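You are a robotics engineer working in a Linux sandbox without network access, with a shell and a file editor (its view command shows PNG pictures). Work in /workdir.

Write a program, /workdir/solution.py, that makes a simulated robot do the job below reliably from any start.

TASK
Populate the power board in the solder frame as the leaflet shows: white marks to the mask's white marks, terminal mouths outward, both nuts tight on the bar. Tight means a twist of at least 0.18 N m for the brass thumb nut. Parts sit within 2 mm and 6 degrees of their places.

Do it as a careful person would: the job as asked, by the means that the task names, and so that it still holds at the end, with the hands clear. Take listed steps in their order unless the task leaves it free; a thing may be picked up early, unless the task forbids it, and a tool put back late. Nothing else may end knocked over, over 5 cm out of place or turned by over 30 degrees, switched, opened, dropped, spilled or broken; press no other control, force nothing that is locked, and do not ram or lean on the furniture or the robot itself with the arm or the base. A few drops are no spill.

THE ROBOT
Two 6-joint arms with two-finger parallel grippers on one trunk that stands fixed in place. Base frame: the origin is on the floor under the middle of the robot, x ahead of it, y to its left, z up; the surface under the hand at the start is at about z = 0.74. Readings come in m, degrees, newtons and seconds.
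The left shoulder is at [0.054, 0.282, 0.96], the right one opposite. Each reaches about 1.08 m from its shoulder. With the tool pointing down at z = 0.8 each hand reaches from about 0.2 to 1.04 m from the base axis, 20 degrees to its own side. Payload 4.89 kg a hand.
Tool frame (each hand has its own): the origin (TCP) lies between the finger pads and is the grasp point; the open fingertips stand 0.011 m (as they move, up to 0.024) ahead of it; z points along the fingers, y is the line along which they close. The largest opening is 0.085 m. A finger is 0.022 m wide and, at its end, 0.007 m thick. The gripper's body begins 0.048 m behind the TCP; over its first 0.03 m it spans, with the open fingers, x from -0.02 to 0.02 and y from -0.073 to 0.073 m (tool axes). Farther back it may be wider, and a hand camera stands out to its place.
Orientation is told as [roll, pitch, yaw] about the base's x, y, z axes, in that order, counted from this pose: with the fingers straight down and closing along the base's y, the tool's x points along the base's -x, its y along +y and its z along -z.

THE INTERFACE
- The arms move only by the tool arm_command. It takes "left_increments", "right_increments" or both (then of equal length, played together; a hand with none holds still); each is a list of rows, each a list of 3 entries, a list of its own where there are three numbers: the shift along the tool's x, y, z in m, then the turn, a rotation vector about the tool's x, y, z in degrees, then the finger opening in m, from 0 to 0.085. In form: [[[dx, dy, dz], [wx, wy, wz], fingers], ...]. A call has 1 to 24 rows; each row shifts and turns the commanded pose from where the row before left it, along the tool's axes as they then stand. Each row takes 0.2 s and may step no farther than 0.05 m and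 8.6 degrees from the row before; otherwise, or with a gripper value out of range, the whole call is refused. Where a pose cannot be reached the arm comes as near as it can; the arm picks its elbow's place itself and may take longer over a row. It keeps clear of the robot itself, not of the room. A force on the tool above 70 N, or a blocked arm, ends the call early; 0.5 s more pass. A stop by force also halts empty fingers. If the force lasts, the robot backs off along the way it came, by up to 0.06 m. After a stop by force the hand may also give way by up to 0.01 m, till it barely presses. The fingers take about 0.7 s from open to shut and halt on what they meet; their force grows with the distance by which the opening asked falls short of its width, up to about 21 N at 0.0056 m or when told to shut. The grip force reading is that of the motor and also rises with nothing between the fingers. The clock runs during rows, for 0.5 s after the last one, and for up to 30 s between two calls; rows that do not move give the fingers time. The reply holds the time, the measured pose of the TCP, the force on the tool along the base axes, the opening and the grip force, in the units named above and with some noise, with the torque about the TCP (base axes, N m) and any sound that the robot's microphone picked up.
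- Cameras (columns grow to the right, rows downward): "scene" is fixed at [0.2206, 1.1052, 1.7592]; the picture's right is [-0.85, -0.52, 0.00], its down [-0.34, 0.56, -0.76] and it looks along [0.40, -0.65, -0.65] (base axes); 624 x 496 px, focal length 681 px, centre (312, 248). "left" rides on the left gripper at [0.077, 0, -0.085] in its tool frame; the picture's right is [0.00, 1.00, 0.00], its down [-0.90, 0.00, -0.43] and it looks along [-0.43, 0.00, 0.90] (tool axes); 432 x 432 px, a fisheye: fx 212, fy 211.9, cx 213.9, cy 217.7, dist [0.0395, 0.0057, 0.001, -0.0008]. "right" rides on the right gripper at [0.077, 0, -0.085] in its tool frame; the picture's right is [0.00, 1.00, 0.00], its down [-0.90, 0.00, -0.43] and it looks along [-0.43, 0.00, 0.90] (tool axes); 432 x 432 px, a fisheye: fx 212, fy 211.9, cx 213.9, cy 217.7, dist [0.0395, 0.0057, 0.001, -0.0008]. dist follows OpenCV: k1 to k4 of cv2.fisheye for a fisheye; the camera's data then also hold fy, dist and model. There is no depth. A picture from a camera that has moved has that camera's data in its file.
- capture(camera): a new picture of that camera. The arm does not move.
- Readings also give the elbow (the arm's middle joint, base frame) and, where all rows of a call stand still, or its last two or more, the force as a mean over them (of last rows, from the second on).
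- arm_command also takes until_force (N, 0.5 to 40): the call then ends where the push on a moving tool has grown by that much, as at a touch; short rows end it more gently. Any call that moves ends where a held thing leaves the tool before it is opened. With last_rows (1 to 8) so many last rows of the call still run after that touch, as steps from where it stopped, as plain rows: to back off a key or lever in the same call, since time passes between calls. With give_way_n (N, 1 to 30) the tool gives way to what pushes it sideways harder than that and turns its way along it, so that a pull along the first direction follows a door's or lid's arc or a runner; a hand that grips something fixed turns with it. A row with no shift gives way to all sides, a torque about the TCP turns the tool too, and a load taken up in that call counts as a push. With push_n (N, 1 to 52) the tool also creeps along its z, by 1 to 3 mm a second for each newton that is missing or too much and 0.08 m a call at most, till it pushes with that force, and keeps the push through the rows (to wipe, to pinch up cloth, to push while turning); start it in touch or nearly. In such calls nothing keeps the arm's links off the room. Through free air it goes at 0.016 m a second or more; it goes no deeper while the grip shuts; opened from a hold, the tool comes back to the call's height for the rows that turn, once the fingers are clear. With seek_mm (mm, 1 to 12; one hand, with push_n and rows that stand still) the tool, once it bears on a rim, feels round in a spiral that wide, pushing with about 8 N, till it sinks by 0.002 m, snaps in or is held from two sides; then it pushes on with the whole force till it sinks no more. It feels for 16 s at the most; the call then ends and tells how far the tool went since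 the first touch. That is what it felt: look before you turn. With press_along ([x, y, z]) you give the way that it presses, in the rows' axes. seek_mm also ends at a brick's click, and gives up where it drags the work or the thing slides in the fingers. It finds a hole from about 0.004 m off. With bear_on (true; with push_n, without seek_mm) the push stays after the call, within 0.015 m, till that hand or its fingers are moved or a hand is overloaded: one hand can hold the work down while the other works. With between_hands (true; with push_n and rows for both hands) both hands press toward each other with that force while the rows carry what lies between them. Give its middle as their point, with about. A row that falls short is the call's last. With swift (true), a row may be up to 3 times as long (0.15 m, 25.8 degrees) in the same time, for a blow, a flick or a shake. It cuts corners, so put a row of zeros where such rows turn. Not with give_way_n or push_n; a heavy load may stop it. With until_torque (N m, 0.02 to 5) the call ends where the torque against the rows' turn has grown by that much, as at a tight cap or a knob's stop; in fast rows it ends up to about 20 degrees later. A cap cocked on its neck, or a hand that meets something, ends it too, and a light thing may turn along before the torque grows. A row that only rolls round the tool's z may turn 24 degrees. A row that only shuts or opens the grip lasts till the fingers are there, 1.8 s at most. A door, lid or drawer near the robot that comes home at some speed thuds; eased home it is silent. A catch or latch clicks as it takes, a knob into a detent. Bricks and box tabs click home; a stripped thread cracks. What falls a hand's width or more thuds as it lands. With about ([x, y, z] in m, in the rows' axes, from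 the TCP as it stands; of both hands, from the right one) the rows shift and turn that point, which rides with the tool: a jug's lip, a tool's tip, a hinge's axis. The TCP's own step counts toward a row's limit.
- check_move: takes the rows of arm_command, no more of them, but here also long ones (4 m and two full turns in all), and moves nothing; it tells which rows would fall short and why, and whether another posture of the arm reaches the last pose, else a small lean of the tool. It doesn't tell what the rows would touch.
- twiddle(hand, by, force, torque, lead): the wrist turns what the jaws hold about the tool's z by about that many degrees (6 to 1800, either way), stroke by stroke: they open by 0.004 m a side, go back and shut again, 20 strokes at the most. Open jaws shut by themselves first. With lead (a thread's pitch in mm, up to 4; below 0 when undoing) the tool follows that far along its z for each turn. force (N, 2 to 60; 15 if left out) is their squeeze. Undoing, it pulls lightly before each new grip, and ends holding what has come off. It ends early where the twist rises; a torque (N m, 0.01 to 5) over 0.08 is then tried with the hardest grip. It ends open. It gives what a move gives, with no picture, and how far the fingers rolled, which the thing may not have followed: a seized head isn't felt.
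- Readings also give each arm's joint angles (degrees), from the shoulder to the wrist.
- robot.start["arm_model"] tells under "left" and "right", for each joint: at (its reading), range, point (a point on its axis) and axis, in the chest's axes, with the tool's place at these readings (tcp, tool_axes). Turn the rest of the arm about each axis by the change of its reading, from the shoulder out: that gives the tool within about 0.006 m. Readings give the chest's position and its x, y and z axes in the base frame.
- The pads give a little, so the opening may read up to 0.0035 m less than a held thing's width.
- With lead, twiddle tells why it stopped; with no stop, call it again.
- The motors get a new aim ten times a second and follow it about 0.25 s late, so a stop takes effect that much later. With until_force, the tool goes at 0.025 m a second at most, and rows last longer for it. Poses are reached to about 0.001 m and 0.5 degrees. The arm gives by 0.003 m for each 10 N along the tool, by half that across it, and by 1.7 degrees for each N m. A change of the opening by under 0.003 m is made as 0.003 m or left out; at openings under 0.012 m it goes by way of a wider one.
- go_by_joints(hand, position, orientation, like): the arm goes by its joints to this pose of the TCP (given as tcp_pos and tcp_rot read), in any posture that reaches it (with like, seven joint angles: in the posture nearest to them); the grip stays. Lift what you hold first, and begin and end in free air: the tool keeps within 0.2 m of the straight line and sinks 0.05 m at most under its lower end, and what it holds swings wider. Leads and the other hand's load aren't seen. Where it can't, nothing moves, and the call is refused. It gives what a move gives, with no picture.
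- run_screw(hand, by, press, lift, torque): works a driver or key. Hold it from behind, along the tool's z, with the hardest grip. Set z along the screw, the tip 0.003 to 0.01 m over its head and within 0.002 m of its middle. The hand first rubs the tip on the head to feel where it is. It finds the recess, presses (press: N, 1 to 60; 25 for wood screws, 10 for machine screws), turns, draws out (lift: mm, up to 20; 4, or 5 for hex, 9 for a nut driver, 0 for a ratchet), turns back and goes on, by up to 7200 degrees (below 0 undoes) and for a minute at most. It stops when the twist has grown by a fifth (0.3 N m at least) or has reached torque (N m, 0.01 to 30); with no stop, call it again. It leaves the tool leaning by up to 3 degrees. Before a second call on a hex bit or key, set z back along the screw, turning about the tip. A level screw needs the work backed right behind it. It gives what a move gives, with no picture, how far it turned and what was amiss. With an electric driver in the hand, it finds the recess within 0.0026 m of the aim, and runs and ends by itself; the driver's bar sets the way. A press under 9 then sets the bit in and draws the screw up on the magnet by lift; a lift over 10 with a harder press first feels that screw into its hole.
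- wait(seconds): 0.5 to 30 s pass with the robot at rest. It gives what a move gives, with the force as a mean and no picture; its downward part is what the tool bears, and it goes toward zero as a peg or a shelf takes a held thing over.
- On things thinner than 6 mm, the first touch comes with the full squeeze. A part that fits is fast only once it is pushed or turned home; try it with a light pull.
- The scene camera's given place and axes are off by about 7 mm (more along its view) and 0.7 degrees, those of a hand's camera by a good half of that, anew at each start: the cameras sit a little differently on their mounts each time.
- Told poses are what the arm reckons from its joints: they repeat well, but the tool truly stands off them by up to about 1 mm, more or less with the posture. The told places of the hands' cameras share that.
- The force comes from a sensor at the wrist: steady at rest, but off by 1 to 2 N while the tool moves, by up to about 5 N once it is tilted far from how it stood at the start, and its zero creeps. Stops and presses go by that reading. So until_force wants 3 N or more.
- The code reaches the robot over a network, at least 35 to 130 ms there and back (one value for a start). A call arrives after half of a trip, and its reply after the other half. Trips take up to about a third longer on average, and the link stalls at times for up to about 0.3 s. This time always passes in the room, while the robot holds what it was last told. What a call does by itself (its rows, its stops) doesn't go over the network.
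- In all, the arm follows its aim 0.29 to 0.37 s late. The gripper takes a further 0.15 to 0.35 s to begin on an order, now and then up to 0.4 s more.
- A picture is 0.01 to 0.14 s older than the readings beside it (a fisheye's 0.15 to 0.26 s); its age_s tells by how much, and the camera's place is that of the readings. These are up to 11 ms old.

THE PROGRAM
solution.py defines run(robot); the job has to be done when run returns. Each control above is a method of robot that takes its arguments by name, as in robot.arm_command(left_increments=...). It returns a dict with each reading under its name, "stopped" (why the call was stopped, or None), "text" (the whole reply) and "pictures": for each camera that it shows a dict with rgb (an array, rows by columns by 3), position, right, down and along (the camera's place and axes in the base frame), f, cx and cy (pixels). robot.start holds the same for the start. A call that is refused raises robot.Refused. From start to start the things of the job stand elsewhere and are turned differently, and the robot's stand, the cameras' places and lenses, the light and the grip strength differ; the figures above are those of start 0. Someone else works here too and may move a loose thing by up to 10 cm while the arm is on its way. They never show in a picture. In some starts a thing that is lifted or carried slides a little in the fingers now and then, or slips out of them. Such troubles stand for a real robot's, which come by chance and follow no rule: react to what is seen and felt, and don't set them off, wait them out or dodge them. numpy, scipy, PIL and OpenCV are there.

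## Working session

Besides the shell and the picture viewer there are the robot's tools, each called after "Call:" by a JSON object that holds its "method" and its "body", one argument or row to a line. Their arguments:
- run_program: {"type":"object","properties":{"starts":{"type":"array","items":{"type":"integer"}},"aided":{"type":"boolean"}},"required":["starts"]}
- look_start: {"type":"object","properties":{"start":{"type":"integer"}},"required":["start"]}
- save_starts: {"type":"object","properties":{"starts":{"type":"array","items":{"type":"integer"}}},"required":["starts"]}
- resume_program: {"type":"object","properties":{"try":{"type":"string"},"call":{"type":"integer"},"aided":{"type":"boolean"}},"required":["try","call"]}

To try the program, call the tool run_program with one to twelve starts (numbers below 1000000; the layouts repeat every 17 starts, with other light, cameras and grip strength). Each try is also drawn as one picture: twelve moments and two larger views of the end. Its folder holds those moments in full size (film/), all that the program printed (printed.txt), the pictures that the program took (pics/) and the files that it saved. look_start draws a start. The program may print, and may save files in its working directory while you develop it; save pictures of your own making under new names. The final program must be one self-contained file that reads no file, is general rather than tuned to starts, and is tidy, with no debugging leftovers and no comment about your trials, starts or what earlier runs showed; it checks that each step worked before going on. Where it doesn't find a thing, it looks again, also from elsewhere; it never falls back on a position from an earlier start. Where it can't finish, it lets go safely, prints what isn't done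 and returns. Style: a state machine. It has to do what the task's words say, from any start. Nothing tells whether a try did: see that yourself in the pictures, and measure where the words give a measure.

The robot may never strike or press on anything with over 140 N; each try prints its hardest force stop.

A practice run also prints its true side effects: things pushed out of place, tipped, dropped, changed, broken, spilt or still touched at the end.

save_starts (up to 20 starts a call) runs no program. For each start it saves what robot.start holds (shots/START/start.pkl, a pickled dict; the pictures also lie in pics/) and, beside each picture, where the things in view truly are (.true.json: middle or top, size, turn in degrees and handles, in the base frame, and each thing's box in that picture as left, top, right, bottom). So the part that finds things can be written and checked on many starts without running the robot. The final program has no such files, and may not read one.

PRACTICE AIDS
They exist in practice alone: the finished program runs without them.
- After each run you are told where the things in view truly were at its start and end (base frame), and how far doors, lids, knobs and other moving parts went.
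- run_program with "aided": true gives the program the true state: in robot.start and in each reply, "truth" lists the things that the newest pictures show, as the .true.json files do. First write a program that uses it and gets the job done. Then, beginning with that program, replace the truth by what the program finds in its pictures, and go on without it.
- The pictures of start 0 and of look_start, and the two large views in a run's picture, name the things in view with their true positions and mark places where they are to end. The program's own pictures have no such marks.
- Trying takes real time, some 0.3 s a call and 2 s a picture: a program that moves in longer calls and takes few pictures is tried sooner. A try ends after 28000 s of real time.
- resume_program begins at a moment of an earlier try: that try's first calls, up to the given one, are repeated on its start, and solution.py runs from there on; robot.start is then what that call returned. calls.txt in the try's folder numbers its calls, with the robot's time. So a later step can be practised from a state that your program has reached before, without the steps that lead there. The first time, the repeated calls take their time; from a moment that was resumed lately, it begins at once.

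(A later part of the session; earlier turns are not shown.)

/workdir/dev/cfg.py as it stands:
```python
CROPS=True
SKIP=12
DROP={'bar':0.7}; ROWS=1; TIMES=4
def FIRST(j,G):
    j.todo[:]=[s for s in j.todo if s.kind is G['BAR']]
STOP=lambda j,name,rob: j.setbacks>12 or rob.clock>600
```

```bash
cd /workdir && head -c 29000 src/i_job.py
```

```text
# ---------------------------------------------------------------- the job, as a state machine

SNUG, TIGHT = 0.12, 0.26
HOME = 2.3 * MM
MOST_TRIES, MOST_SURVEYS = 14, 8


class Step:
    """One thing to put in: the leaflet's step that it belongs to, its kind and its pose in the frame."""

    def __init__(self, stage, kind, at, height, yaw=0):
        self.stage, self.kind = stage, kind
        self.seat = flat(at[0] * MM, at[1] * MM, height, yaw)
        self.tries = 0

    def goals(self, frame):
        return [frame.T @ self.seat @ turn(Z, yaw) for yaw in self.kind.alike]


def leaflet_steps():
    steps = [Step(2, BOARD, (0, 0), LEDGE * MM), Step(3, MASK, (0, 0), PLATE_TOP * MM)]
    steps += [Step(stage, kind, at, BOARD_TOP * MM - kind.bottom, yaw) for stage, kind, at, yaw in WINDOWS]
    steps += [Step(8, BAR, (0, POSTS[0][1]), (SHOULDER + BAR_TOP) / 2 * MM)]
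    return steps + [Step(9, NUT, at, BAR_TOP * MM + THREAD - NUT.bottom) for at in POSTS]


def overlap(thing, T, kind, margin):
    """Does a thing, seen from above, reach into the outline of another kind at pose T?"""
    other = Thing(kind, T)
    return any(a.distance(point) < margin for a, b in ((thing, other), (other, thing))
               for point in [b.at, *put(b.T, b.kind.corners[::max(len(b.kind.corners) // 24, 1)])])


class Job:
    """Each state is a method that does one thing, checks it and names the next state."""

    def __init__(self, robot):
        self.world = World()
        self.arms = {side: Arm(robot, side, self.world) for side in SIDES}
        for side, arm in self.arms.items():
            arm.partner = self.arms[other_side(side)]
        self.todo = leaflet_steps()
        self.state, self.surveys, self.setbacks, self.refusals = "calibrate", 0, 0, 0
        self.thing = self.arm = self.grip = self.goal = self.spot = self.station = self.passing = self.release = None
        self.aside, self.passes, self.presses, self.stroke, self.turns = False, 0, 0, None, 0

    def run(self):
        while self.state != "done":
            try:
                self.state = getattr(self, self.state)()
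            except (Setback, self.arms["left"].robot.Refused) as trouble:
                print(f"Setback in state {self.state}: {trouble}")
                self.setbacks += 1
                self.state = ("done" if self.setbacks > 45 else "finish" if self.setbacks > 40
                              else "find_dropped" if isinstance(trouble, Dropped) else "recover")

    @property
    def step(self):
        return self.todo[0]

    def goals(self):
        """The poses that the thing at hand is on its way to."""
        return [self.spot] if self.spot is not None else self.step.goals(self.world.frame)

    def use(self, arm):
        arm.partner.park()
        self.arm = arm
        return arm

    def pictures(self, target, distance, count, sides=SIDES, facing=0 * Z):
        """Views of a point from several sides, by the arm that is better placed for it."""
        offers = [(*choose_gazes(self.world, side, target, distance, count, facing), self.arms[side]) for side in sides]
        tools, _, arm = max(offers, key=lambda offer: offer[1] + 0.5 * (offer[2] is self.arm))
        arm.partner.park()
        arm.opening, views = WIDEST, []
        for T in tools[::-1] if posture(arm.side, arm.T)["roll"] > 0 else tools:
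            arm.travel(T, LOW)
            views.append(arm.look())
        self.arm = self.arm if self.arm and self.arm.held else arm
        return views

    def overview(self, shifted=0.0):
        views = []
        for arm, columns in zip(self.arms.values(), ((0.4, 0.62, 0.18), (-0.26, -0.48, -0.04))):
            self.use(arm).opening = WIDEST
            for x, tilt, row in ((0.73, 0, columns), (1.0, 12, sorted(columns, key=abs))):
                for y in row:
                    arm.travel(within_reach(arm.side, gaze(np.array([x, y + shifted, TABLE]), 0, tilt, 0.27), 0.01))
                    views.append(arm.look())
        return views

    # ---- finding out where things are

    def calibrate(self):
        """Find the frame, and on it how each camera truly sits on its hand."""
        self.surveys += 1
        views = self.overview(0.03 * (self.surveys - 1))
        self.world.map_table(views)
        T, score = match_flat(FRAME, chart(views, PLATE_TOP * MM, FRAME.colour))
        for arm in list(self.arms.values())[::-1]:
            far = views_of(T[:3, 3], [view for view in views if view.arm is arm])
            close = self.pictures(T[:3, 3] + 0.15 * (arm.rest[1, 3] - T[1, 3]) * Y, 0.17, 6, [arm.side])
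            share, T, mount = fit_mount(T, close + far)
            if score < 0.25 or share < 0.58:
                return "calibrate" if self.surveys < 3 else "finish"
            arm.mount, arm.blur = mount, 2
            views += close
            for view in views:
                view.mount(view.arm.mount)
        self.world.things = [Thing(FRAME, orient(FRAME, T, close)[0], FINE)]
        self.world.map_table(views)
        self.take_stock(views)
        return "choose"

    def take_stock(self, views):
        world = self.world
        world.things = [thing for thing in world.things if thing.kind is FRAME or thing.seat is not None]
        for kind in (FOAM, BAR, MASK, BOARD):
            if not world.all(kind):
                world.find_large(kind, views, HEIGHTS if self.step.kind is kind and self.step.tries else (0.0,))
        world.find_parts(views, world.frame.at, 2.0)
        if self.step.kind in PARTS and all(thing.kind is not self.step.kind for thing in world.loose_parts()):
            world.suspect(self.step.kind, views, world.frame.at, 2.0)
        self.station = choose_station(world)

    def survey(self):
        """Look over the whole table again, from other places."""
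        self.surveys += 1
        if self.surveys > MOST_SURVEYS:
            return "finish"
        views = self.overview(0.05 * (self.surveys % 3 - 1))
        views += self.pictures(self.world.frame.at, 0.17, 3)
        self.find_frame_in(views)
        self.take_stock(views)
        return "choose"

    def find_frame_in(self, views):
        world = self.world
        if world.fit_frame(views_of(world.frame.at, views), True):
            return True
        masked = any(mask.seat is not None for mask in world.all(MASK))
        kind = MASK if masked else FRAME
        T, score = match_flat(kind, chart(views, (MASK_TOP if masked else PLATE_TOP) * MM, kind.colour))
        was = world.frame.T
        world.move_frame(min(level(T, 0.0) @ FRAME.turns, key=lambda turned: angle_between(turned, was)))
        if score > 0.15 and world.fit_frame(views_of(world.frame.at, views), True):
            return True
        world.move_frame(was)
        return False

    def find_frame(self):
        """The frame is not where it was: look for it with a free hand."""
        busy = [arm for arm in self.arms.values() if arm.held]
        sides = [busy[0].partner.side] if busy else SIDES
        self.step.tries += 1
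        if self.find_frame_in(self.pictures(self.world.frame.at, 0.2, 3, sides)) and self.step.tries < MOST_TRIES:
            return "carry" if busy else "choose"
        return "set_down" if busy else "survey"

    def choose(self):
        """Choose the thing for the leaflet's next step."""
        self.aside, self.spot = False, None
        if not self.todo or self.step.tries >= MOST_TRIES:
            return "finish"
        self.step.tries += 1
        kind, loose = self.step.kind, [thing for thing in self.world.things if thing.seat is None]
        needed = sum(step.kind is kind for step in self.todo)
        fitting = sorted((thing for thing in loose if thing.kind is kind), key=lambda thing: -thing.merit)[:needed]
        unsure = [thing for thing in loose if thing.kind in PARTS and thing.doubt > FINE
                  and thing.kind.shades[0] == kind.shades[0]]
        if not fitting + unsure:
            return "survey"
        if self.step.tries % 4 == 0:
            fitting = fitting[::-1]
        self.thing = (fitting + sorted(unsure, key=lambda thing: thing.merit))[0]
        return "look"

    def look(self):
        """Close-ups of the thing and of what lies around it."""
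        world, thing = self.world, self.thing
        if thing.kind in LARGE:
            views = self.pictures(thing.at, 0.18, 3)
            if world.fit_loose(thing, views) < 0.5:
                world.find_large(thing.kind, views, HEIGHTS)
                return "choose"
            thing.T, thing.doubt = orient(thing.kind, thing.T, views, 0.2)[0], FINE
            world.renew(views, thing.at, thing.kind.radius + 0.02)
            return "plan"
        views = self.pictures(thing.at, 0.145, 4)
        if (world.in_window(thing) or thing.at[2] > TABLE + BAR_TOP * MM) and world.fit_sunk(thing, views, True):
            return "plan"
        world.things.remove(thing)
        world.renew(views, thing.at, 0.06)
        there = [other for other in world.loose_parts() if other.distance(thing.at) < 0.012 and other.doubt == FINE]
        found = [other for other in there if other.kind is thing.kind and world.fit_part(other, views)]
        if not there and thing.merit > 0.9 and world.frame.distance(thing.at) < 0 and world.fit_part(thing, views):
            thing.merit, thing.doubt, found = 0.9, FINE, [thing]
            world.things.append(thing)
        if not found:
            return "choose"
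        thing = self.thing = min(found, key=lambda other: other.distance(thing.at))
        for end in (1, -1):
            if thing.sureness < 0.45:
                views += self.pictures(thing.at, 0.13, 2, facing=end * thing.T[:3, 2 - (abs(thing.T[2, 2]) > 0.9)])
                world.fit_part(thing, views[-5:])
                thing.T, thing.sureness = orient(thing.kind, thing.T, world.unhidden(views, thing.at, thing))
        if thing.sureness < 0.45 and world.tray_of(thing):
            standing = max(thing.T @ thing.kind.turns, key=lambda T: T[2, 2] + 0.1 * T[:3, 0] @ thing.T[:3, 0])
            thing.T = orient(thing.kind, standing, world.unhidden(views, thing.at, thing), 0.3)[0]
        return "plan" if self.aside or thing.kind is self.step.kind else "choose"

    # ---- moving a thing

    def plan(self):
        """Choose a hand and a grip; first clear away what is in the way, or move the thing to a better place."""
        world, thing = self.world, self.thing
        self.spot, self.passes, self.presses = None, 0, 0
        goals = [] if self.aside else self.goals()
        others = [other for other in world.loose_parts() if other is not thing]
        for nut in world.all(NUT) if goals and thing.kind is NUT else ():
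            if apart(nut.T, goals[0]) < THREAD + 3 * MM:
                self.thing = nut
                return "take_nut"
        blockers = [other for other in others if goals and overlap(other, goals[0], thing.kind, 0.004)
                    or thing.kind in LARGE and overlap(other, thing.T, thing.kind, -0.002)
                    and put(inv(thing.T), other.at)[2] > 0]
        station = self.station if thing.kind in PARTS or thing.T[2, 2] < 0.7 else None
        plan = None
        if not blockers or self.step.tries > 7:
            plan = goals and plan_carry(world, thing, grips_for(thing), goals, station)
            if not plan or plan[0] < 0.3:
                least = plan[0] + 0.2 if plan else NO_WAY
                self.spot, plan = plan_shift(world, thing, grips_for(thing), goals, station, least) or (None, plan)
            if not plan and thing.kind in PARTS:
                shifts = (plan_shift(world, thing, grips) for grips in last_resorts(thing))
                self.spot, plan = next(filter(None, shifts), (None, None))
        if not plan:
            near = sorted((other for other in others if thing.distance(other.at) < 0.045),
                          key=lambda other: thing.distance(other.at))
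            if self.aside or not blockers + near or not blockers and self.step.tries % 3 == 0:
                return "choose" if thing.kind in (BOARD, MASK) or world.in_window(thing) else "drag"
            self.thing, self.aside = (blockers + near)[self.step.tries // 3 % len(blockers or near)], True
            return "look"
        self.use(self.arms[plan[1]])
        self.grip = plan[2]
        return "pick"

    def drag(self):
        """Bear on the thing's top with shut fingers, and draw it out to where the fingers can go round it."""
        plan = plan_drag(self.world, self.thing)
        if plan is None:
            return "choose"
        side, tool, step = plan
        arm = self.use(self.arms[side])
        arm.opening = 0.0
        arm.travel(within_reach(side, raised(tool, 0.02)))
        if arm.feel(raised(tool, -0.012)) > MM:
            arm.follow([shift(step) @ arm.aim], step=0.004, push_n=6, press_along=(-arm.T[2, :3]).tolist())
            self.thing.T, self.thing.doubt = shift(step) @ self.thing.T, ROUGH
        arm.rise()
        arm.aim = arm.T
        return "look_again"

    def pick(self):
        """Come over the thing, make sure that it is still there, take it and lift it."""
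        arm, thing, width = self.arm, self.thing, self.grip.widths[0]
        relief, goal = Relief(self.world, thing.at, thing), thing.T @ self.grip.tools
        plays = np.array([0.012, 0.009, 0.007, PICK_PLAY]) + 2 * self.grip.rake
        play = next((play for play in plays if relief.room(goal, gripper_points(width, play))[0] > MM), plays[-1])
        arm.opening = float(min(width + play, WIDEST))
        arm.travel(within_reach(arm.side, goal[0] @ shift(0, 0, -0.04)))
        if not self.world.in_window(thing) and not self.world.confirm(thing, arm.look()):
            return "look_again"
        goal = thing.T @ self.grip.tools[0]
        arm.follow([within_reach(arm.side, goal @ shift(0, 0, -0.028))])
        if arm.feel(goal) > 3 * MM or not arm.shut(thing, width):
            arm.fingers(width + play)
            arm.back_off(0.035)
            return "look_again"
        return "draw_out" if self.world.tray_of(thing) else "lift"

    def draw_out(self):
        """Draw a part's leads out of the foam with a steady pull, while the other hand holds the tray down."""
        arm, holder = self.arm, self.arm.partner
        pin = plan_pin(self.world, holder.side, self.thing, arm.T, arm.width)
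        if pin is None:
            return "lift"
        (tool, lever), idle, pulls = pin, arm.force[2], [0.0]
        holder.opening = 0.0
        holder.travel(holder.lifted(tool @ shift(0, 0, -0.08)), still=0)
        holder.follow([tool @ shift(0, 0, -0.025)])
        holder.feel(tool @ shift(0, 0, 0.004))
        try:
            holder.send([], still=5, push_n=min(17 / lever, 48), press_along=(-holder.T[2, :3]).tolist(), bear_on=True)
            while len(pulls) < 40 and (len(pulls) < 4 or max(pulls[-3:]) > 4.5):
                step = np.clip((11 + 0.2 * len(pulls) - pulls[-1]) * 0.3, -1, 2.5) * MM
                arm.send([raised(arm.aim, step)], still=14 if pulls[-1] > 4.5 else 3)
                pulls.append(idle - arm.force[2])
        finally:
            holder.back_off(0.08)
            holder.aim = holder.T
            holder.park()
        if max(pulls[-3:]) > 4.5:
            arm.let_go()
        arm.rise()
        return "inspect" if arm.held else "look_again"

    def lift(self):
        self.arm.rise()
        share, _ = self.arm.fit_grip([self.arm.look()], marks=self.spot is None)
        return "carry" if share > 0.55 else "inspect"

    def look_again(self):
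        self.step.tries += 1
        return "look" if self.step.tries < MOST_TRIES else "finish"

    def carry(self):
        """Decide from how the thing sits in the fingers: put it down with this grip, or pass it to the other hand."""
        arm, goals = self.use(self.arm), self.goals()
        held, relief = Grips([inv(arm.grip)], [arm.width], [1.0]), Relief(self.world, goals[0][:3, 3], self.thing)
        value, which = rate_place(arm.side, goals, held, relief, -0.3 * MM if self.spot is None else -3 * MM, 0.0)
        self.passing = None
        awkward = self.spot is None and self.passes < 3 and value[0] < (-0.9 if self.passes else -0.4)
        if awkward and self.thing.kind not in (BOARD, MASK):
            grips = grips_of(self.thing.kind, False)
            pair = best_handover(self.thing.kind, arm.side, held, np.zeros(1), grips,
                                 rate_place(arm.partner.side, goals, grips, relief)[0], self.station)
            if pair and pair[0] > value[0] + 0.8:
                self.passing = (grips[[pair[2]]], pair[3])
                return "hand_over"
        if value[0] < NO_WAY / 2:
            return "set_down"
        self.goal = inv(self.world.frame.T) @ goals[which[0]]
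        return "put_in" if self.spot is None else "put_aside"

    def inspect(self):
        """Hold the thing before the other hand's camera to see how it sits in the fingers."""
        arm, other = self.arm, self.arm.partner
        views = [arm.look()]
        middle = arm.grip[:3, 3]
        for side, roll in ((1, 90), (-1, 90), (1, -90), (-1, -90)) if self.thing.kind in PARTS else ():
            lens = shift(middle) @ axes(Z * side, unit(Y * side - 0.2 * Z)) @ turn(Z, roll) @ shift(0, 0.017, -0.15)
            lens[:3, :3] = Rotation.from_matrix(lens[:3, :3]).as_matrix()
            tools = [shift(-middle), shift(-middle) @ lens @ inv(pose(LENS_AXES, LENS))]
            T = meeting(self.thing.kind, *(tools if arm.side == "left" else tools[::-1]), self.station)
            if T is not None and grippers_clear((inv(tools[0]) @ tools[1])[None], arm.width, 0.076)[0]:
                arm.travel(T @ tools[0])
                views, other.opening = [arm.look()], WIDEST
                other.travel(T @ tools[1] @ shift(0, 0, -0.08), still=0)
                other.follow([T @ tools[1]], still=2)
                views.append(other.look())
                other.back_off(0.08)
                break
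        share, _ = arm.fit_grip(views, wide=True, marks=self.spot is None)
        other.park()
        return "carry" if share > 0.5 else "set_down"

    def hand_over(self):
        """Pass the thing to the other hand, which takes it as it has to go in."""
        giver, taker, thing = self.arm, self.arm.partner, self.thing
        (grip, T), self.passes = self.passing, self.passes + 1
        planned, width = giver.grip, grip.widths[0]
        giver.travel(T @ inv(planned))
        views = [giver.look()]
        taker.opening = float(width + 8 * MM)
        taker.travel(T @ grip.tools[0] @ shift(0, 0, -0.1), still=0)
        taker.follow([T @ grip.tools[0] @ shift(0, 0, -0.04)], still=2)
        share, offset = giver.fit_grip(views + [taker.look()])
        goal = shift(offset) @ thing.T @ grip.tools[0]
        clear = grippers_clear((inv(giver.T) @ thing.T @ grip.tools[0] @ shift(0, 0, -1.5 * MM))[None], giver.width, width)
        if share < 0.5 or not clear[0] and outline_gap(thing.kind, planned, giver.grip) > 1.5 * MM \
                or angle_between(planned, giver.grip) > 20:
            taker.back_off(0.07)
            taker.park()
            return "inspect" if share < 0.5 else "carry"
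        taker.follow([goal @ shift(0, 0, -0.025)])
        short = taker.feel(goal, 3.5)
        thing.T = shift(offset) @ thing.T
        if short > 3 * MM or not taker.shut(thing, width):
            taker.fingers(width + 8 * MM)
            taker.back_off(0.1)
            taker.park()
            return "inspect"
        giver.let_go(8 * MM)
        self.arm = taker
        giver.back_off(0.04)
        share, _ = taker.fit_grip([taker.look(), giver.look()])
        giver.back_off(0.06)
        giver.park()
        return "carry" if share > 0.5 else "inspect"

    def put_in(self):
        """Look at the frame and the grip once more from above the place, then lower the thing and feel it home."""
        world, arm, thing = self.world, self.arm, self.thing
        was, grip = world.frame.T @ self.goal @ inv(arm.grip), arm.grip
        arm.travel(arm.lifted(was))
        view = arm.look()
        if arm.fit_grip([view])[0] < 0.5 or outline_gap(thing.kind, grip, arm.grip) > 2.5 * MM:
            self.presses += 1
            return "inspect" if self.presses < 5 else "set_down"
        if thing.kind not in (BOARD, MASK) and not world.fit_frame([view]):
            return "find_frame"
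        goal = world.frame.T @ self.goal @ inv(arm.grip)
        if apart(goal, was) > 4 * MM or angle_between(goal, was) > 15:
            return "carry"
        arm.follow([arm.lifted(goal, SAFE - 0.006)])
        if self.seat(goal):
            self.release = (arm, inv(world.frame.T) @ arm.T)
            arm.let_go()
            arm.rise()
            if thing.kind is NUT:
                thing.T = world.frame.T @ self.goal
            return "take_nut" if thing.kind is NUT else "check"
        arm.rise()
        self.presses += 1
        return "set_down" if self.presses > 3 else "find_frame" if thing.kind in LARGE else "inspect"

    def seat(self, goal):
        """Lower the held thing until it bears, and feel for the way in if it bears too high."""
        arm = self.arm

        def height():
            return arm.T[2, 3] - goal[2, 3]

        down, highest = (-arm.T[2, :3]).tolist(), 0.032 if self.thing.kind in LARGE else 0.016
        arm.feel(raised(goal, -1.5 * MM))
        if height() > 0.016:
            arm.follow([raised(goal, height() + 3 * MM)], still=3)
            arm.feel(raised(goal, -1.5 * MM))
        if HOME < height() < 0.016:
            arm.feel(raised(goal, -1.5 * MM), 8.0)
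        if HOME < height() < 6 * MM and self.thing.kind.borders:
            axis, start = shift(self.thing.at), arm.aim
            for yaw in (6, 12, -6, -12, 18, -18):
                arm.follow([raised(axis @ turn(Z, yaw) @ inv(axis) @ start, 0.5 * MM)])
                arm.feel(raised(arm.aim, goal[2, 3] - arm.aim[2, 3] - 1.5 * MM))
                if height() < HOME:
                    break
        while HOME < height() < highest:
            highest = height() - 3 * MM
            arm.send([], still=3, push_n=8, seek_mm=3, press_along=down)
        return -6 * MM < height() < HOME

    def check(self):
        """See that the thing sits in its place, right way round."""
        world, thing, kind = self.world, self.thing, self.thing.kind
        marked = (world.frame.T @ self.goal)[:3, :3] @ (-X if kind.borders else -Y if kind is TERMINAL else 0 * Z)
        for close in (True,) if marked.any() else (False, True):
            views = self.pictures(thing.at + 0.004 * Z, 0.135, 3, facing=marked) if close else [self.arm.look()]
            off = world.misplacement(thing, self.goal, views)
            limit = 20 if kind is NUT else 2.8 if kind.borders and self.presses < 3 else 4.5
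            if off and off[0] < (2.6 if kind in LARGE else 1.8) * MM and off[1] < limit \
                    and (close or thing.sureness > 0.3):
                thing.seat, thing.doubt = self.goal, SEATED
                world.move_frame(world.frame.T)
                self.todo.pop(0)
                return "choose"
        self.presses += 1
        if off and kind.borders and off[0] < 1.8 * MM and off[1] < 30 and self.presses < 6:
            return "straighten"
        return "look_again"

    def straighten(self):
        """Take a round part again where it was let go, and turn it in its window until mark meets mark."""
        world, thing = self.world, self.thing
        arm, tool = self.use(self.release[0]), world.frame.T @ self.release[1]
        arm.opening = float(arm.width + 4 * MM)
        arm.travel(arm.lifted(raised(tool, 0.03)))
        arm.feel(tool)
        if arm.shut(thing, arm.width):
            axis, yaw = shift(thing.at), yaw_of(world.frame.T @ self.goal @ inv(thing.T))
            arm.follow([axis @ turn(Z, yaw * k / 4) @ inv(axis) @ arm.aim for k in (1, 2, 3, 4)], still=2)
        arm.let_go()
        arm.rise()
        return "check"

    def put_aside(self):
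        """Put the thing down on a free spot."""
        arm = self.use(self.arm)
        arm.travel(arm.lifted(self.spot @ inv(arm.grip)))
        arm.fit_grip([arm.look()], marks=False)
        goal = self.spot @ inv(arm.grip)
        arm.follow([arm.lifted(goal, SAFE - 0.006)])
        if all(arm.feel(raised(goal, -2 * MM), force) > (10 + 8 * self.refusals) * MM for force in (3.0, 5.0)):
            self.refusals += 1
            arm.rise()
            self.world.things.append(Thing(self.thing.kind, self.spot))
            raise Setback("the spot is not free")
        self.thing.doubt, self.refusals = ROUGH, 0
        arm.let_go(7 * MM)
        arm.back_off(0.03)
        return "choose" if self.aside else "look_again"

    def set_down(self):
        """With no way to go on with this grip, find a spot and a way to lie at which the thing can be left."""
        arm, thing, kind = self.arm, self.thing, self.thing.kind
        held, best = Grips([inv(arm.grip)], [arm.width], [1.0]), []
        lies = [rest @ half for rest in kind.rests for half in (HALF_TURNS if kind in PARTS else kind.turns)]
        for lie in [rest @ turn(Z, yaw) for rest in lies for yaw in range(0, 180, 15 if kind.round else 180)]:
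            tool = lie @ inv(arm.grip)
            sunk = put(lie, kind.corners)[:, 2].min() - put(tool, np.vstack(gripper_pieces(arm.width)))[:, 2].min()
            best.append((-tool[2, 2] - 60 * max(sunk + MM, 0), lie))
        lie = max(best, key=lambda item: item[0])[1]
        poses, values = resting_spots(self.world, kind, shift(self.station) @ lie, [thing])
        values = values + best_reach(arm.side, poses, held, np.zeros(1))
        spots = poses[np.argsort(-values)[:60]]
        if not len(spots) or values.max() < NO_WAY / 2:
            raise Setback("there is no free spot")
        room = [Relief(self.world, T[:3, 3], thing).room(raised(T, 0.004)[None] @ held.tools,
                                                       gripper_points(arm.width, 0.007))[0] for T in spots[::6]]
        self.spot = spots[::6][np.argmax(np.minimum(room, 0.004))]
        return "put_aside"

    # ---- the nuts

    def take_nut(self):
        """Bring the fingers round the nut on its stud, with the hand that can turn it farthest at a stroke."""
        world, nut = self.world, self.thing
        stroke, arm = max(((plan_stroke(world, side, nut), arm) for side, arm in self.arms.items()),
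                          key=lambda offer: len(offer[0]) + 4 * (offer[1] is self.arm))
        if len(stroke) < 7:
            return "finish"
        self.use(arm).opening = NUT_OPENING
        arm.travel(within_reach(arm.side, raised(stroke[0], 0.03)))
        was = nut.at.copy()
        if not world.confirm(nut, arm.look()):
            return "look_again"
        self.stroke, self.turns = shift((nut.at - was) * [1, 1, 0]) @ stroke, 0
        self.goal = raised(self.step.seat, -THREAD)
        arm.follow([raised(self.stroke[0], 0.015)])
        if arm.feel(self.stroke[0]) > 3 * MM:
            raise Setback("the fingers do not go round the nut")
        return "run_down"

    def shut_on_nut(self):
        self.arm.fingers(0.0)
        if not 0.021 < self.arm.gap < 0.028:
            self.arm.fingers(NUT_OPENING)
            raise Setback("the nut is not between the fingers")

    def sinkings(self):
        """How far the nut goes down its thread up to each pose of a stroke."""
        return np.minimum(np.arange(len(self.stroke)) / 36 * PITCH, max(self.thing.at[2] - TABLE - self.goal[2, 3], 0))

    def turn_back(self):
        """With open fingers, go back to the beginning of the stroke, as much lower as the nut has sunk."""
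        k = int(np.argmin([angle_between(T, self.arm.T) for T in self.stroke]))
        sunk = self.sinkings()[k]
        self.thing.T, self.stroke = raised(self.thing.T, -sunk), raised(self.stroke, -sunk)
        self.turns += k / 36
        self.arm.spin(self.stroke[k::-1])

    def run_down(self):
        """Turn the nut on by one stroke, or until the twist rises."""
        if self.turns > 12:
            self.arm.rise()
            return "look_again"
        self.shut_on_nut()
        way = [raised(T, -sink - min(sink, 0.4 * MM)) for T, sink in zip(self.stroke, self.sinkings())]
        snug = self.arm.spin(way, until_torque=SNUG)
        self.arm.fingers(NUT_OPENING)
        self.turn_back()
        return "tighten" if snug or self.turns > THREAD / PITCH + 0.3 else "run_down"

    def tighten(self):
        """Turn on over two corners of the nut in small steps, and read the twist at rest after each."""
        arm, axis = self.arm, shift(self.thing.at)
        readings = [arm.torque_about(self.thing.at)]
        self.shut_on_nut()
        for angle in np.linspace(0, 60, 10)[1:]:
            arm.follow([axis @ turn(Z, -angle) @ inv(axis) @ self.stroke[0]], still=1)
            readings.append(arm.torque_about(self.thing.at))
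       
```

```bash
cd /workdir && tail -c +29001 src/i_job.py
```

```text
 arm.fingers(NUT_OPENING)
        readings.append(arm.torque_about(self.thing.at))
        twists = np.sort(readings - np.linspace(readings[0], readings[-1], len(readings)))
        if twists[-1] >= (TIGHT if self.turns < 9 else TIGHT - 0.06) and twists[-2] > SNUG:
            arm.rise()
            return "check"
        self.turn_back()
        return "run_down"

    # ---- when something goes wrong, and the end

    def find_dropped(self):
        """Look below the hand for what has slipped out of it."""
        world, arm, thing = self.world, self.arm, self.thing
        for each in self.arms.values():
            each.held = None
        self.part_hands()
        arm.rise()
        world.things.remove(thing)
        below = np.r_[thing.at[:2], TABLE]
        views = self.pictures(below, 0.22, 3)
        known = list(world.things)
        if thing.kind in LARGE:
            world.find_large(thing.kind, views, HEIGHTS)
            return "choose"
        world.find_parts(views, below, 0.25)
        if all(other in known or other.kind is not thing.kind for other in world.things):
            world.suspect(thing.kind, views, below, 0.25)
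        found = [other for other in world.things if other not in known and other.kind is thing.kind]
        self.thing, self.aside = (found + [thing])[0], False
        return "look_again" if found else "survey"

    def part_hands(self):
        left, right = self.arms.values()
        if apart(left.T, right.T) < 0.2:
            for arm in (left, right):
                if not arm.held:
                    arm.fingers(min(arm.gap + 0.008, WIDEST))
                    arm.back_off(0.08)

    def recover(self):
        """After a move that ended early: get clear, and take up the step again."""
        self.step.tries += 1
        self.part_hands()
        self.arm.rise()
        if self.arm.held:
            return "carry" if self.step.tries < MOST_TRIES else "set_down"
        return "choose" if self.world.things else "calibrate"

    def finish(self):
        if self.arm and self.arm.held and self.setbacks <= 40:
            self.todo[0].tries, self.aside = MOST_TRIES, True
            return "set_down"
        for arm in self.arms.values():
            arm.park()
        for step in self.todo:
            print(f"Not done: step {step.stage}, the {step.kind.name}.")
        return "done"


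def run(robot):
    Job(robot).run()
```

```bash
cd /workdir && cat src/c_fitting.py | head -150; cat dev/harness.py
```

```text
# ---------------------------------------------------------------- pictures and outline fitting


def hull_order(points):
    return cv2.convexHull(np.asarray(points, np.float32), returnPoints=False).ravel()


def along_loop(corners, step, trim=0.0):
    """Evenly spread points on a closed line, and the line's direction at each."""
    span = np.roll(corners, -1, 0) - corners
    length = np.linalg.norm(span, axis=1)
    ends = np.cumsum(length)
    s = np.arange(step / 2, ends[-1], step)
    k = np.searchsorted(ends, s)
    rest = ends[k] - s
    keep = (length[k] < 4 * trim) | (np.minimum(rest, length[k] - rest) >= trim)
    way = unit(span[k])
    return (corners[k] + way * (length[k] - rest)[:, None])[keep], way[keep]


def hull_seen_from(corners, eye):
    """The corners of a convex body that make up its outline, in order."""
    ahead = unit(corners.mean(0) - eye)
    side = unit(np.cross(ahead, [0.6, 0.48, 0.64] if abs(ahead @ [0.6, 0.48, 0.64]) < 0.9 else X))
    ray = corners - eye
    depth = np.maximum(ray @ ahead, 1e-3)
    return corners[hull_order(1000 * np.c_[ray @ side, ray @ np.cross(ahead, side)] / depth[:, None])]


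class Body:
    """A convex body, told by its corners; its edges in a picture are its outline."""

    def __init__(self, corners, tone=None, step=0.8):
        self.corners, self.tone, self.step = corners * MM, tone, step * MM

    def edges(self, eye):
        points, way = along_loop(hull_seen_from(self.corners, eye), self.step, 1.2 * MM)
        outward = unit(np.cross(way, points - eye))
        return points, way, outward * np.sign(np.sum(outward * (points - self.corners.mean(0)), 1))[:, None]


class Rim:
    """The edge of a plate or of a hole in it; levels are the (outward step, height) of its profile."""

    def __init__(self, outline, levels, tone, hole=False, step=2.5):
        self.points, self.way = along_loop(np.c_[outline, np.zeros(len(outline))] * MM, step * MM, 1.2 * MM)
        self.outward = np.cross(self.way, Z) * (-1 if hole else 1)
        self.levels, self.tone = np.array(levels, float) * MM, tone

    def edges(self, eye):
        ray = eye - self.points - self.levels[0, 1] * Z
        slope = np.sum(ray * self.outward, 1) / np.maximum(ray[:, 2], 1e-3)
        level = self.levels[np.argmax(self.levels[:, 0] - slope[:, None] * self.levels[:, 1], 1)]
        return self.points + self.outward * level[:, :1] + Z * level[:, 1:], self.way, self.outward


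def oblong(width, depth, at=(0, 0)):
    return np.array([[-1, -1], [1, -1], [1, 1], [-1, 1]]) * [width / 2, depth / 2] + at


def circle(diameter, at=(0, 0)):
    return around(np.arange(0, 360, 7.5))[:, :2] * diameter / 2 + at


TABLE_COLOUR = np.array([190.0, 190.0, 169.0])


def all_of(*terms):
    return np.clip(np.minimum.reduce(terms), -1, 1)


def colour_evidence(rgb, name):
    """From -1 to 1: how surely each pixel of a balanced picture has one of the named colours.

    A name that ends in "?" is that of a print: it counts neither for a pixel nor against it.
    """
    r, g, b = np.moveaxis(rgb + 10, -1, 0)
    warm, cool, light = np.log(r / g), np.log(b / g), np.maximum(np.maximum(r, g), b) - 10
    rules = dict(
        table=lambda: all_of((0.075 - np.hypot(warm, cool + 0.115)) / 0.025, (light - 80) / 20),
        white=lambda: all_of((0.13 - abs(warm)) / 0.04, (0.11 - abs(cool - 0.05)) / 0.03, (light - 110) / 25),
        grey=lambda: all_of((0.13 - abs(cool - warm - 0.14)) / 0.06, (0.11 - abs(warm + 0.06)) / 0.04,
                            (light - 50) / 25),
        black=lambda: all_of((92 - light) / 25, (0.5 - abs(warm)) / 0.15, (0.6 - abs(cool)) / 0.15),
        slate=lambda: all_of((135 - light) / 25, (0.45 - abs(warm)) / 0.1, (0.25 - abs(cool - 0.15)) / 0.08),
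        red=lambda: all_of((warm - 0.52) / 0.15, (cool + 0.45) / 0.15, (0.3 - cool) / 0.15),
        pink=lambda: all_of((0.17 - abs(warm - 0.29)) / 0.06, (0.13 - abs(cool - 0.09)) / 0.05, (light - 110) / 25),
        purple=lambda: all_of((cool - 0.3) / 0.12, (warm - 0.02) / 0.1, (light - 45) / 20),
        blue=lambda: all_of((cool - 0.2) / 0.08, (-0.17 - warm) / 0.12, (light - 70) / 20),
        green=lambda: all_of((-0.22 - warm) / 0.12, (0.08 - cool) / 0.08, (light - 55) / 20),
        orange=lambda: all_of((warm - 0.2) / 0.08, (-0.25 - cool) / 0.12, (cool + 0.35 + 2.2 * warm) / 0.2),
        coil=lambda: all_of((np.maximum(warm, 0) - cool - 0.24) / 0.08,
                            np.maximum((0.26 - warm) / 0.08, (130 - light) / 20), (0.6 - warm - 0.4 * cool) / 0.15),
        brass=lambda: all_of((-0.28 - 2.4 * abs(warm - 0.12) - cool) / 0.15, (light - 55) / 20))
    return np.maximum.reduce([0.6 * rules[word[:-1]]() - 0.4 if word.endswith("?") else rules[word]()
                              for word in name.split()]).astype(np.float32)


class View:
    """One picture of a hand camera with its pose, and the part of it that nothing blocks."""

    def __init__(self, picture, mount=np.eye(4)):
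        self.rgb = picture["rgb"].astype(np.float32)
        self.maps = {}
        u, _, vt = np.linalg.svd(np.array([picture[k] for k in ("right", "down", "along")], float).T)
        self.told = pose(u @ vt, picture["position"])
        self.focal = float(picture["f"]), float(picture["fy"])
        self.middle = float(picture["cx"]), float(picture["cy"])
        self.bend = [float(k) for k in picture["dist"]]
        self.free = np.zeros(self.rgb.shape[:2], np.uint8)
        cv2.circle(self.free, tuple(np.round(self.middle).astype(int)), int(self.focal[0] * 1.08), 1, -1)
        self.free[:4] = self.free[-4:] = self.free[:, :4] = self.free[:, -4:] = 0
        self.mount(mount)

    def mount(self, correction):
        self.T = self.told @ correction
        self.eye = self.T[:3, 3]

    def moved(self, step):
        """The same picture, as if the camera had been carried along by this step."""
        other = copy.copy(self)
        other.told = step @ self.told
        other.mount(inv(self.told) @ self.T)
        return other

    def table_tint(self, start, widths):
        """The logs of the table's red and blue over its green, and its green, as this camera shows them."""
        sample = cv2.blur(self.rgb, (3, 3))[::4, ::4][self.free[::4, ::4] > 0]
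        sample = sample[sample.min(1) > 70]
        tint, found, green = np.log(sample[:, ::2] / sample[:, 1:2]), start, 185.0
        for width in widths:
            near = np.linalg.norm(tint - found, axis=1) < width
            if near.sum() > 400:
                found, green = np.median(tint[near], 0), np.median(sample[near, 1])
        return found, green

    def balance(self, cast):
        """Scale the colours so that the table gets its standard colour."""
        green = self.table_tint(cast, (0.04, 0.03))[1]
        self.rgb *= (TABLE_COLOUR / green / np.exp([cast[0], 0, cast[1]])).astype(np.float32)

    def map(self, name):
        """A picture-sized map: "light", its log "shade", "ridge" (thin light lines) or the evidence for colours."""
        if name not in self.maps:
            if name == "light":
                self.maps[name] = self.rgb.min(2)
            elif name == "shade":
                self.maps[name] = np.log(self.map("light") + 15)
            elif name == "ridge":
# dev harness: records replies, logs states, snapshots the job. MODE in /workdir/dev/cfg.py
import io, os, builtins, traceback, zlib
exec(open('/workdir/dev/base.py').read())
CFG={}; exec(open('/workdir/dev/cfg.py').read(),CFG)
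KINDS={k.name:k for k in list(PARTS)+list(LARGE)}
CLS=dict(Job=Job,Arm=Arm,World=World,Thing=Thing,Step=Step,Grips=Grips,View=View)
def _mk(n): return CLS[n].__new__(CLS[n])
class Pk(pickle.Pickler):
    def persistent_id(s,o):
        if isinstance(o,Kind): return ('kind',o.name)
        if isinstance(o,Rec): return ('robot',)
        if isinstance(o,type) and o.__name__ in CLS: return ('cls',o.__name__)
        if o is _mk: return ('mk',)
    def reducer_override(s,o):
        if type(o).__name__ in CLS and not isinstance(o,type): return _mk,(type(o).__name__,),o.__dict__
        return NotImplemented
def dumps(o): b=io.BytesIO(); Pk(b).dump(o); return zlib.compress(b.getvalue(),1)
def loads(b,robot):
    u=pickle.Unpickler(io.BytesIO(zlib.decompress(b))); u.persistent_load=lambda p: KINDS[p[1]] if p[0]=='kind' else robot if p[0]=='robot' else _mk if p[0]=='mk' else CLS[p[1]]
    return u.load()
class Stop(BaseException): pass
class Refused_(Exception): pass
class Rec:
    def __init__(s,robot,n=0,replay=None):
        s.r,s.n,s.replay=robot,n,replay; s.clock=(robot.start['clock'] if robot else 0); s.truth={}
        s.start=robot.start if robot else replay[0][2]; s.Refused=robot.Refused if robot else Refused_
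        s.f=open('calls.pkl','wb') if robot else None
        if robot: s.keep('start',{},s.start)
    def keep(s,name,kw,r):
        r=dict(r); r['pictures']={k:dict(p,rgb=cv2.imencode('.png',np.ascontiguousarray(p['rgb']))[1]) for k,p in (r.get('pictures') or {}).items() if name=='capture'}
        pickle.dump((s.n,name,kw,r),s.f); s.f.flush()
    def call(s,name,kw):
        if s.replay:
            if s.n+1 not in s.replay or s.replay[s.n+1][0]!=name: raise Stop('diverged at %d'%(s.n+1))
            s.n+=1; r=dict(s.replay[s.n][2]); r['pictures']={k:dict(p,rgb=cv2.imdecode(p['rgb'],1)) for k,p in r['pictures'].items()}
        else:
            r=getattr(s.r,name)(**kw); s.n+=1; s.keep(name,kw,r)
        s.clock=r.get('clock',s.clock); s.last=r
        if name=='capture' and r.get('truth'): s.truth=r['truth']
        side=[k[:-11] for k in kw if k.endswith('_increments')]
        snd=[l for l in r['text'].split('\n') if 'sound' in l.lower() or 'hear' in l.lower() or 'microph' in l.lower()]
        if side and (r['stopped'] or snd): log('    #%d %s %s F%s %s %s'%(s.n,side[0],{k:v for k,v in kw.items() if 'incr' not in k and k!='press_along'},r[side[0]+'_contact_force'],(r['stopped'] or '')[:170].replace('stopped in ',''),snd or ''))
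        return r
    def __getattr__(s,name):
        if name.startswith('__'): raise AttributeError(name)
        return lambda **kw: s.call(name,kw)
LOG=[None]; _print=builtins.print
def log(*a): _print(*a,file=LOG[0],flush=True)
print=log
def mm(v): return (np.array(v)*1000).round(1)
def six(T): return np.r_[T[:3,3]*1000,np.degrees(cv2.Rodrigues(T[:3,:3])[0].ravel())].round(1)
def tilt(T): return round(float(np.degrees(np.arccos(np.clip(abs(T[2,2]),0,1)))))
def show(t): return '%s@%s z%s x%s m%.2f s%.1f'%(t.kind.name,mm(t.at).round(),t.T[:3,2].round(2),t.T[:3,0].round(2),t.merit,t.sureness)
CROPS=[]
def hook(cls,name,after):
    f=getattr(cls,name)
    def g(self,*a,**k):
        pre=copy.copy(getattr(a[0],'T',None)) if a and isinstance(a[0],Thing) else copy.copy(getattr(self,'grip',None))
        r=f(self,*a,**k); after(self,a,r,pre); return r
    setattr(cls,name,g)
def crop(views,T,kind,text,tools=None):
    if CFG.get('CROPS'):
        for i,v in enumerate(views):
            P=T if tools is None else tools[i]
            CROPS.append(zoom(v,P[:3,3],.065 if kind in PARTS else .3,CFG.get('SIZE',200),[(P,kind.edges+kind.borders)],put(P,[[-.008,0,kind.top]]),True,text))
def h_grip(a,args,r,pre):
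    d=a.grip@inv(pre); log('    fit_grip',a.side,len(args[0]),'share %.2f'%r[0],'move',mm(a.grip[:3,3]-pre[:3,3]),six(d)[3:],'off',mm(r[1]),'gap',mm(a.gap))
    crop(args[0],None,a.held.kind,'grip #%d %.2f'%(a.robot.n,r[0]),[v.tool@a.grip if v.arm is a else shift(r[1])@a.held.T for v in args[0]])
hook(Arm,'fit_grip',h_grip)
hook(Arm,'feel',lambda a,args,r,pre: log('    feel short %.1f'%(r*1000),*args[1:]))
hook(Arm,'shut',lambda a,args,r,pre: log('    shut',r,'gap',mm(a.gap),'width',mm(args[1]),'F',a.force))
hook(World,'confirm',lambda w,a,r,pre:(log('    confirm',r,mm(a[0].at-pre[:3,3])),crop([a[1]],a[0].T,a[0].kind,'confirm %s'%r)))
hook(World,'misplacement',lambda w,a,r,pre:(log('    sits',len(a[2]),r and '%.1fmm %.1fdeg'%(r[0]*1000,r[1]),six(a[0].T@inv(w.frame.T@a[1]))[3:],mm(a[0].at-(w.frame.T@a[1])[:3,3]),'s%.2f'%a[0].sureness),crop(a[2],a[0].T,a[0].kind,'sits')))
def h_truth(w,a,r,pre):
    tr=ROB[0].truth if ROB[0] else None
    if tr and a[0].kind in PARTS:
        t=min(tr,key=lambda t:np.linalg.norm(np.array(t['centre'])[:2]-a[0].at[:2])); g=w.frame.T@a[1]
        log('    TRUE',t['name'],mm(np.array(t['centre'])-g[:3,3]),'yaw-goal %.1f'%wrap(t['yaw']-yaw_of(g)),'tilt',t['tilt'])
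ROB=[None]
hook(World,'misplacement',h_truth)
hook(World,'fit_large',lambda w,a,r,pre: log('    fit_large',a[0].kind.name,len(a[1]),'%.2f'%r,mm(a[0].at-pre[:3,3]),'yaw %.2f'%wrap(yaw_of(a[0].T)-yaw_of(pre))))
hook(World,'identify',lambda w,a,r,pre:(log('    identify',a[0],mm(a[1][:2]),r and show(r)),r and a[3]==FINE and crop(views_of(a[1],a[2]),r.T,r.kind,'id %.2f s%.1f'%(r.merit,r.sureness))))
hook(Job,'seat',lambda j,a,r,pre: log('    seat',r,'off',mm((j.arm.T-a[0])[:3,3]),'F',j.arm.force,'tilt',tilt(j.arm.T)))
hook(Job,'plan',lambda j,a,r,pre: r=='pick' and log('    plan',j.arm.side,'tilt',tilt(j.thing.T@j.grip.tools[0]),'w',mm(j.grip.widths),'merit',j.grip.merits.round(2),'spot',None if j.spot is None else mm(j.spot[:3,3])))
hook(Job,'calibrate',lambda j,a,r,pre: log('    mounts',*[(six(x.mount),x.cast) for x in j.arms.values()],'leaflet',mm(j.world.leaflet[:3,3]),'station',j.station,*['\n      '+show(t) for t in j.world.things if t.kind in LARGE]))
STATES='calibrate survey find_frame choose look plan drag pick draw_out look_again carry inspect hand_over put_in check straighten put_aside set_down take_nut tighten find_dropped recover finish'.split()+CFG.get('MORE',[])
SNAP=[None]; COUNT={}
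def wrap_state(name):
    f=getattr(Job,name)
    def g(j):
        rob=j.arms['left'].robot; COUNT[name]=COUNT.get(name,0)+1
        if SNAP[0]: pickle.dump((rob.n,name,dumps(j)),SNAP[0]); SNAP[0].flush()
        ROB[0]=rob
        if name=='choose' and CFG.get('FIRST'): CFG['FIRST'](j,globals())
        if CFG.get('STOP') and CFG['STOP'](j,name,rob): raise Stop('stop rule')
        if CFG.get('SKIP') and name in('choose','look','look_again') and j.todo and j.step.tries>CFG['SKIP'] and not any(a.held for a in j.arms.values()):
            log('STOP SKIPPED',j.step.kind.name)
            if j.step.kind in LARGE: raise Stop('stuck')
            j.todo.pop(0); j.surveys=1; return 'choose'
        log('#%d t%.0f %s %s%s'%(rob.n,rob.clock,name.upper(),j.thing.kind.name if j.thing and name!='choose' else j.todo and j.step.kind.name,' (aside)'*j.aside))
        return f(j)
    setattr(Job,name,g)
for _n in STATES: wrap_state(_n)
def stream(p):
    f=open(p,'rb')
    while True:
        try: yield pickle.load(f)
        except EOFError: return
def snapshot(rundir,n,robot,state=None):
    return loads([b for k,s,b in stream(f'/workdir/runs/{rundir}/snaps.pkl') if k==n and state in(None,s)][0],robot)
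def drive(j):
    try: j.run()
    except Stop as e: log('STOP',e)
    except Exception: log(traceback.format_exc()); _print(traceback.format_exc()[-700:])
def run(robot):
    LOG[0]=open('log.txt','w'); SNAP[0]=open('snaps.pkl','wb'); t0=time.time(); c0=time.process_time()
    if robot.start['clock']>0.5:
        d,n,*s=CFG['RESUME']; rec=Rec(robot,n); j=snapshot(d,n,rec,*s)
        if CFG.get('TWEAK'): CFG['TWEAK'](j,globals())
    else: rec=Rec(robot); j=Job(rec)
    drive(j)
    if CROPS: pickle.dump([cv2.imencode('.png',c)[1] for c in CROPS],open('crops.pkl','wb'))
    _print('left',[s.kind.name for s in j.todo],'setbacks',j.setbacks,{k:v for k,v in COUNT.items() if k in('survey','find_frame','look_again','inspect','hand_over','put_aside','find_dropped','straighten','set_down')},'real %.0f cpu %.0f'%(time.time()-t0,time.process_time()-c0))
def replay(rundir,n=0,state=None):
    calls={k:(name,kw,r) for k,name,kw,r in stream(f'/workdir/runs/{rundir}/calls.pkl')}; calls[0]=calls[min(calls)]
    rec=Rec(None,n,calls); return snapshot(rundir,n,rec,state)
_sp=Arm.spin
def _spin(a,poses,**o):
    M=a.torque[2]; r=_sp(a,poses,**o)
    if a.opening==0: log('    spin',len(poses),o.get('until_torque'),'stop' if r else '-','gap',mm(a.gap),'F',a.force,'Mz %.2f'%(a.torque[2]-M),'z %.1f'%(a.T[2,3]*1000),'tilt',tilt(a.T))
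    return r
Arm.spin=_spin
Grips.rake=0.0

_ta=Arm.torque_about; TW=[]
def _tq(a,p):
    r=_ta(a,p); TW.append(r)
    if len(TW)==11: log('    twists',(TW-np.linspace(TW[0],TW[-1],11)).round(2),'idle %.2f %.2f'%(TW[0],TW[-1])); TW.clear()
    return r
Arm.torque_about=_tq
hook(World,'fit_leaning',lambda w,a,r,pre: log('    fit_leaning sits',a[0].kind.name,'%.2f'%r[1]))

# practice only: let go of the held thing in mid-carry, to exercise the recovery
_send=Arm.send; DROPPED=[]; JOB=[None]
_jr=Job.run
def _run(j): JOB[0]=j; _jr(j)
Job.run=_run
def _drop_send(a,poses,still=0,**o):
    j=JOB[0]; p=CFG.get('DROP',{}).get(a.held.kind.name,CFG.get('DROP',{}).get('parts',0) if a.held.kind in PARTS else 0) if a.held else 0
    if p and j and not o and len(poses)>CFG.get('ROWS',6) and not a.partner.held and DROPPED.count(len(j.todo))<CFG.get('TIMES',1) and j.state in('put_in','put_aside','hand_over','inspect'):
        rng=np.random.default_rng([a.robot.n,int(abs(a.world.frame.at[1])*1e2),CFG.get('SEED',0)])
        if rng.random()<p:
            DROPPED.append(len(j.todo)); k=int(rng.integers(0,max(min(len(poses),22)-2,1))); rows=[]; last=a.aim
            for i,T in enumerate(poses[:k+3]):
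                s=inv(last)@T; last=T
                rows.append([s[:3,3].tolist(),np.degrees(cv2.Rodrigues(s[:3,:3])[0].ravel()).tolist(),0.0 if i<k else a.width+.012])
            a.robot.arm_command(**{a.side+'_increments':rows})
            a.note(a.robot.arm_command(**{a.side+'_increments':[[[0.]*3,[0.]*3,0.0]]*3})); a.aim=a.T
            log('    INJECTED drop at',mm(a.held.at).round(),'gap',mm(a.gap))
            if a.gap<a.width-5*MM: raise Dropped('the %s slipped out'%a.held.kind.name)
            return a.follow([poses[-1]],still=still)
    return _send(a,poses,still,**o)
Arm.send=_drop_send
def h_dropped(j,a,r,pre):
    tr=j.arms['left'].robot.truth
    for t in tr or []:
        if j.thing.kind.name.split()[0] in t['name'].split(): log('    TRUE now',t['name'],mm(t['centre']),t['yaw'],t['tilt'])
hook(Job,'find_dropped',h_dropped)
```

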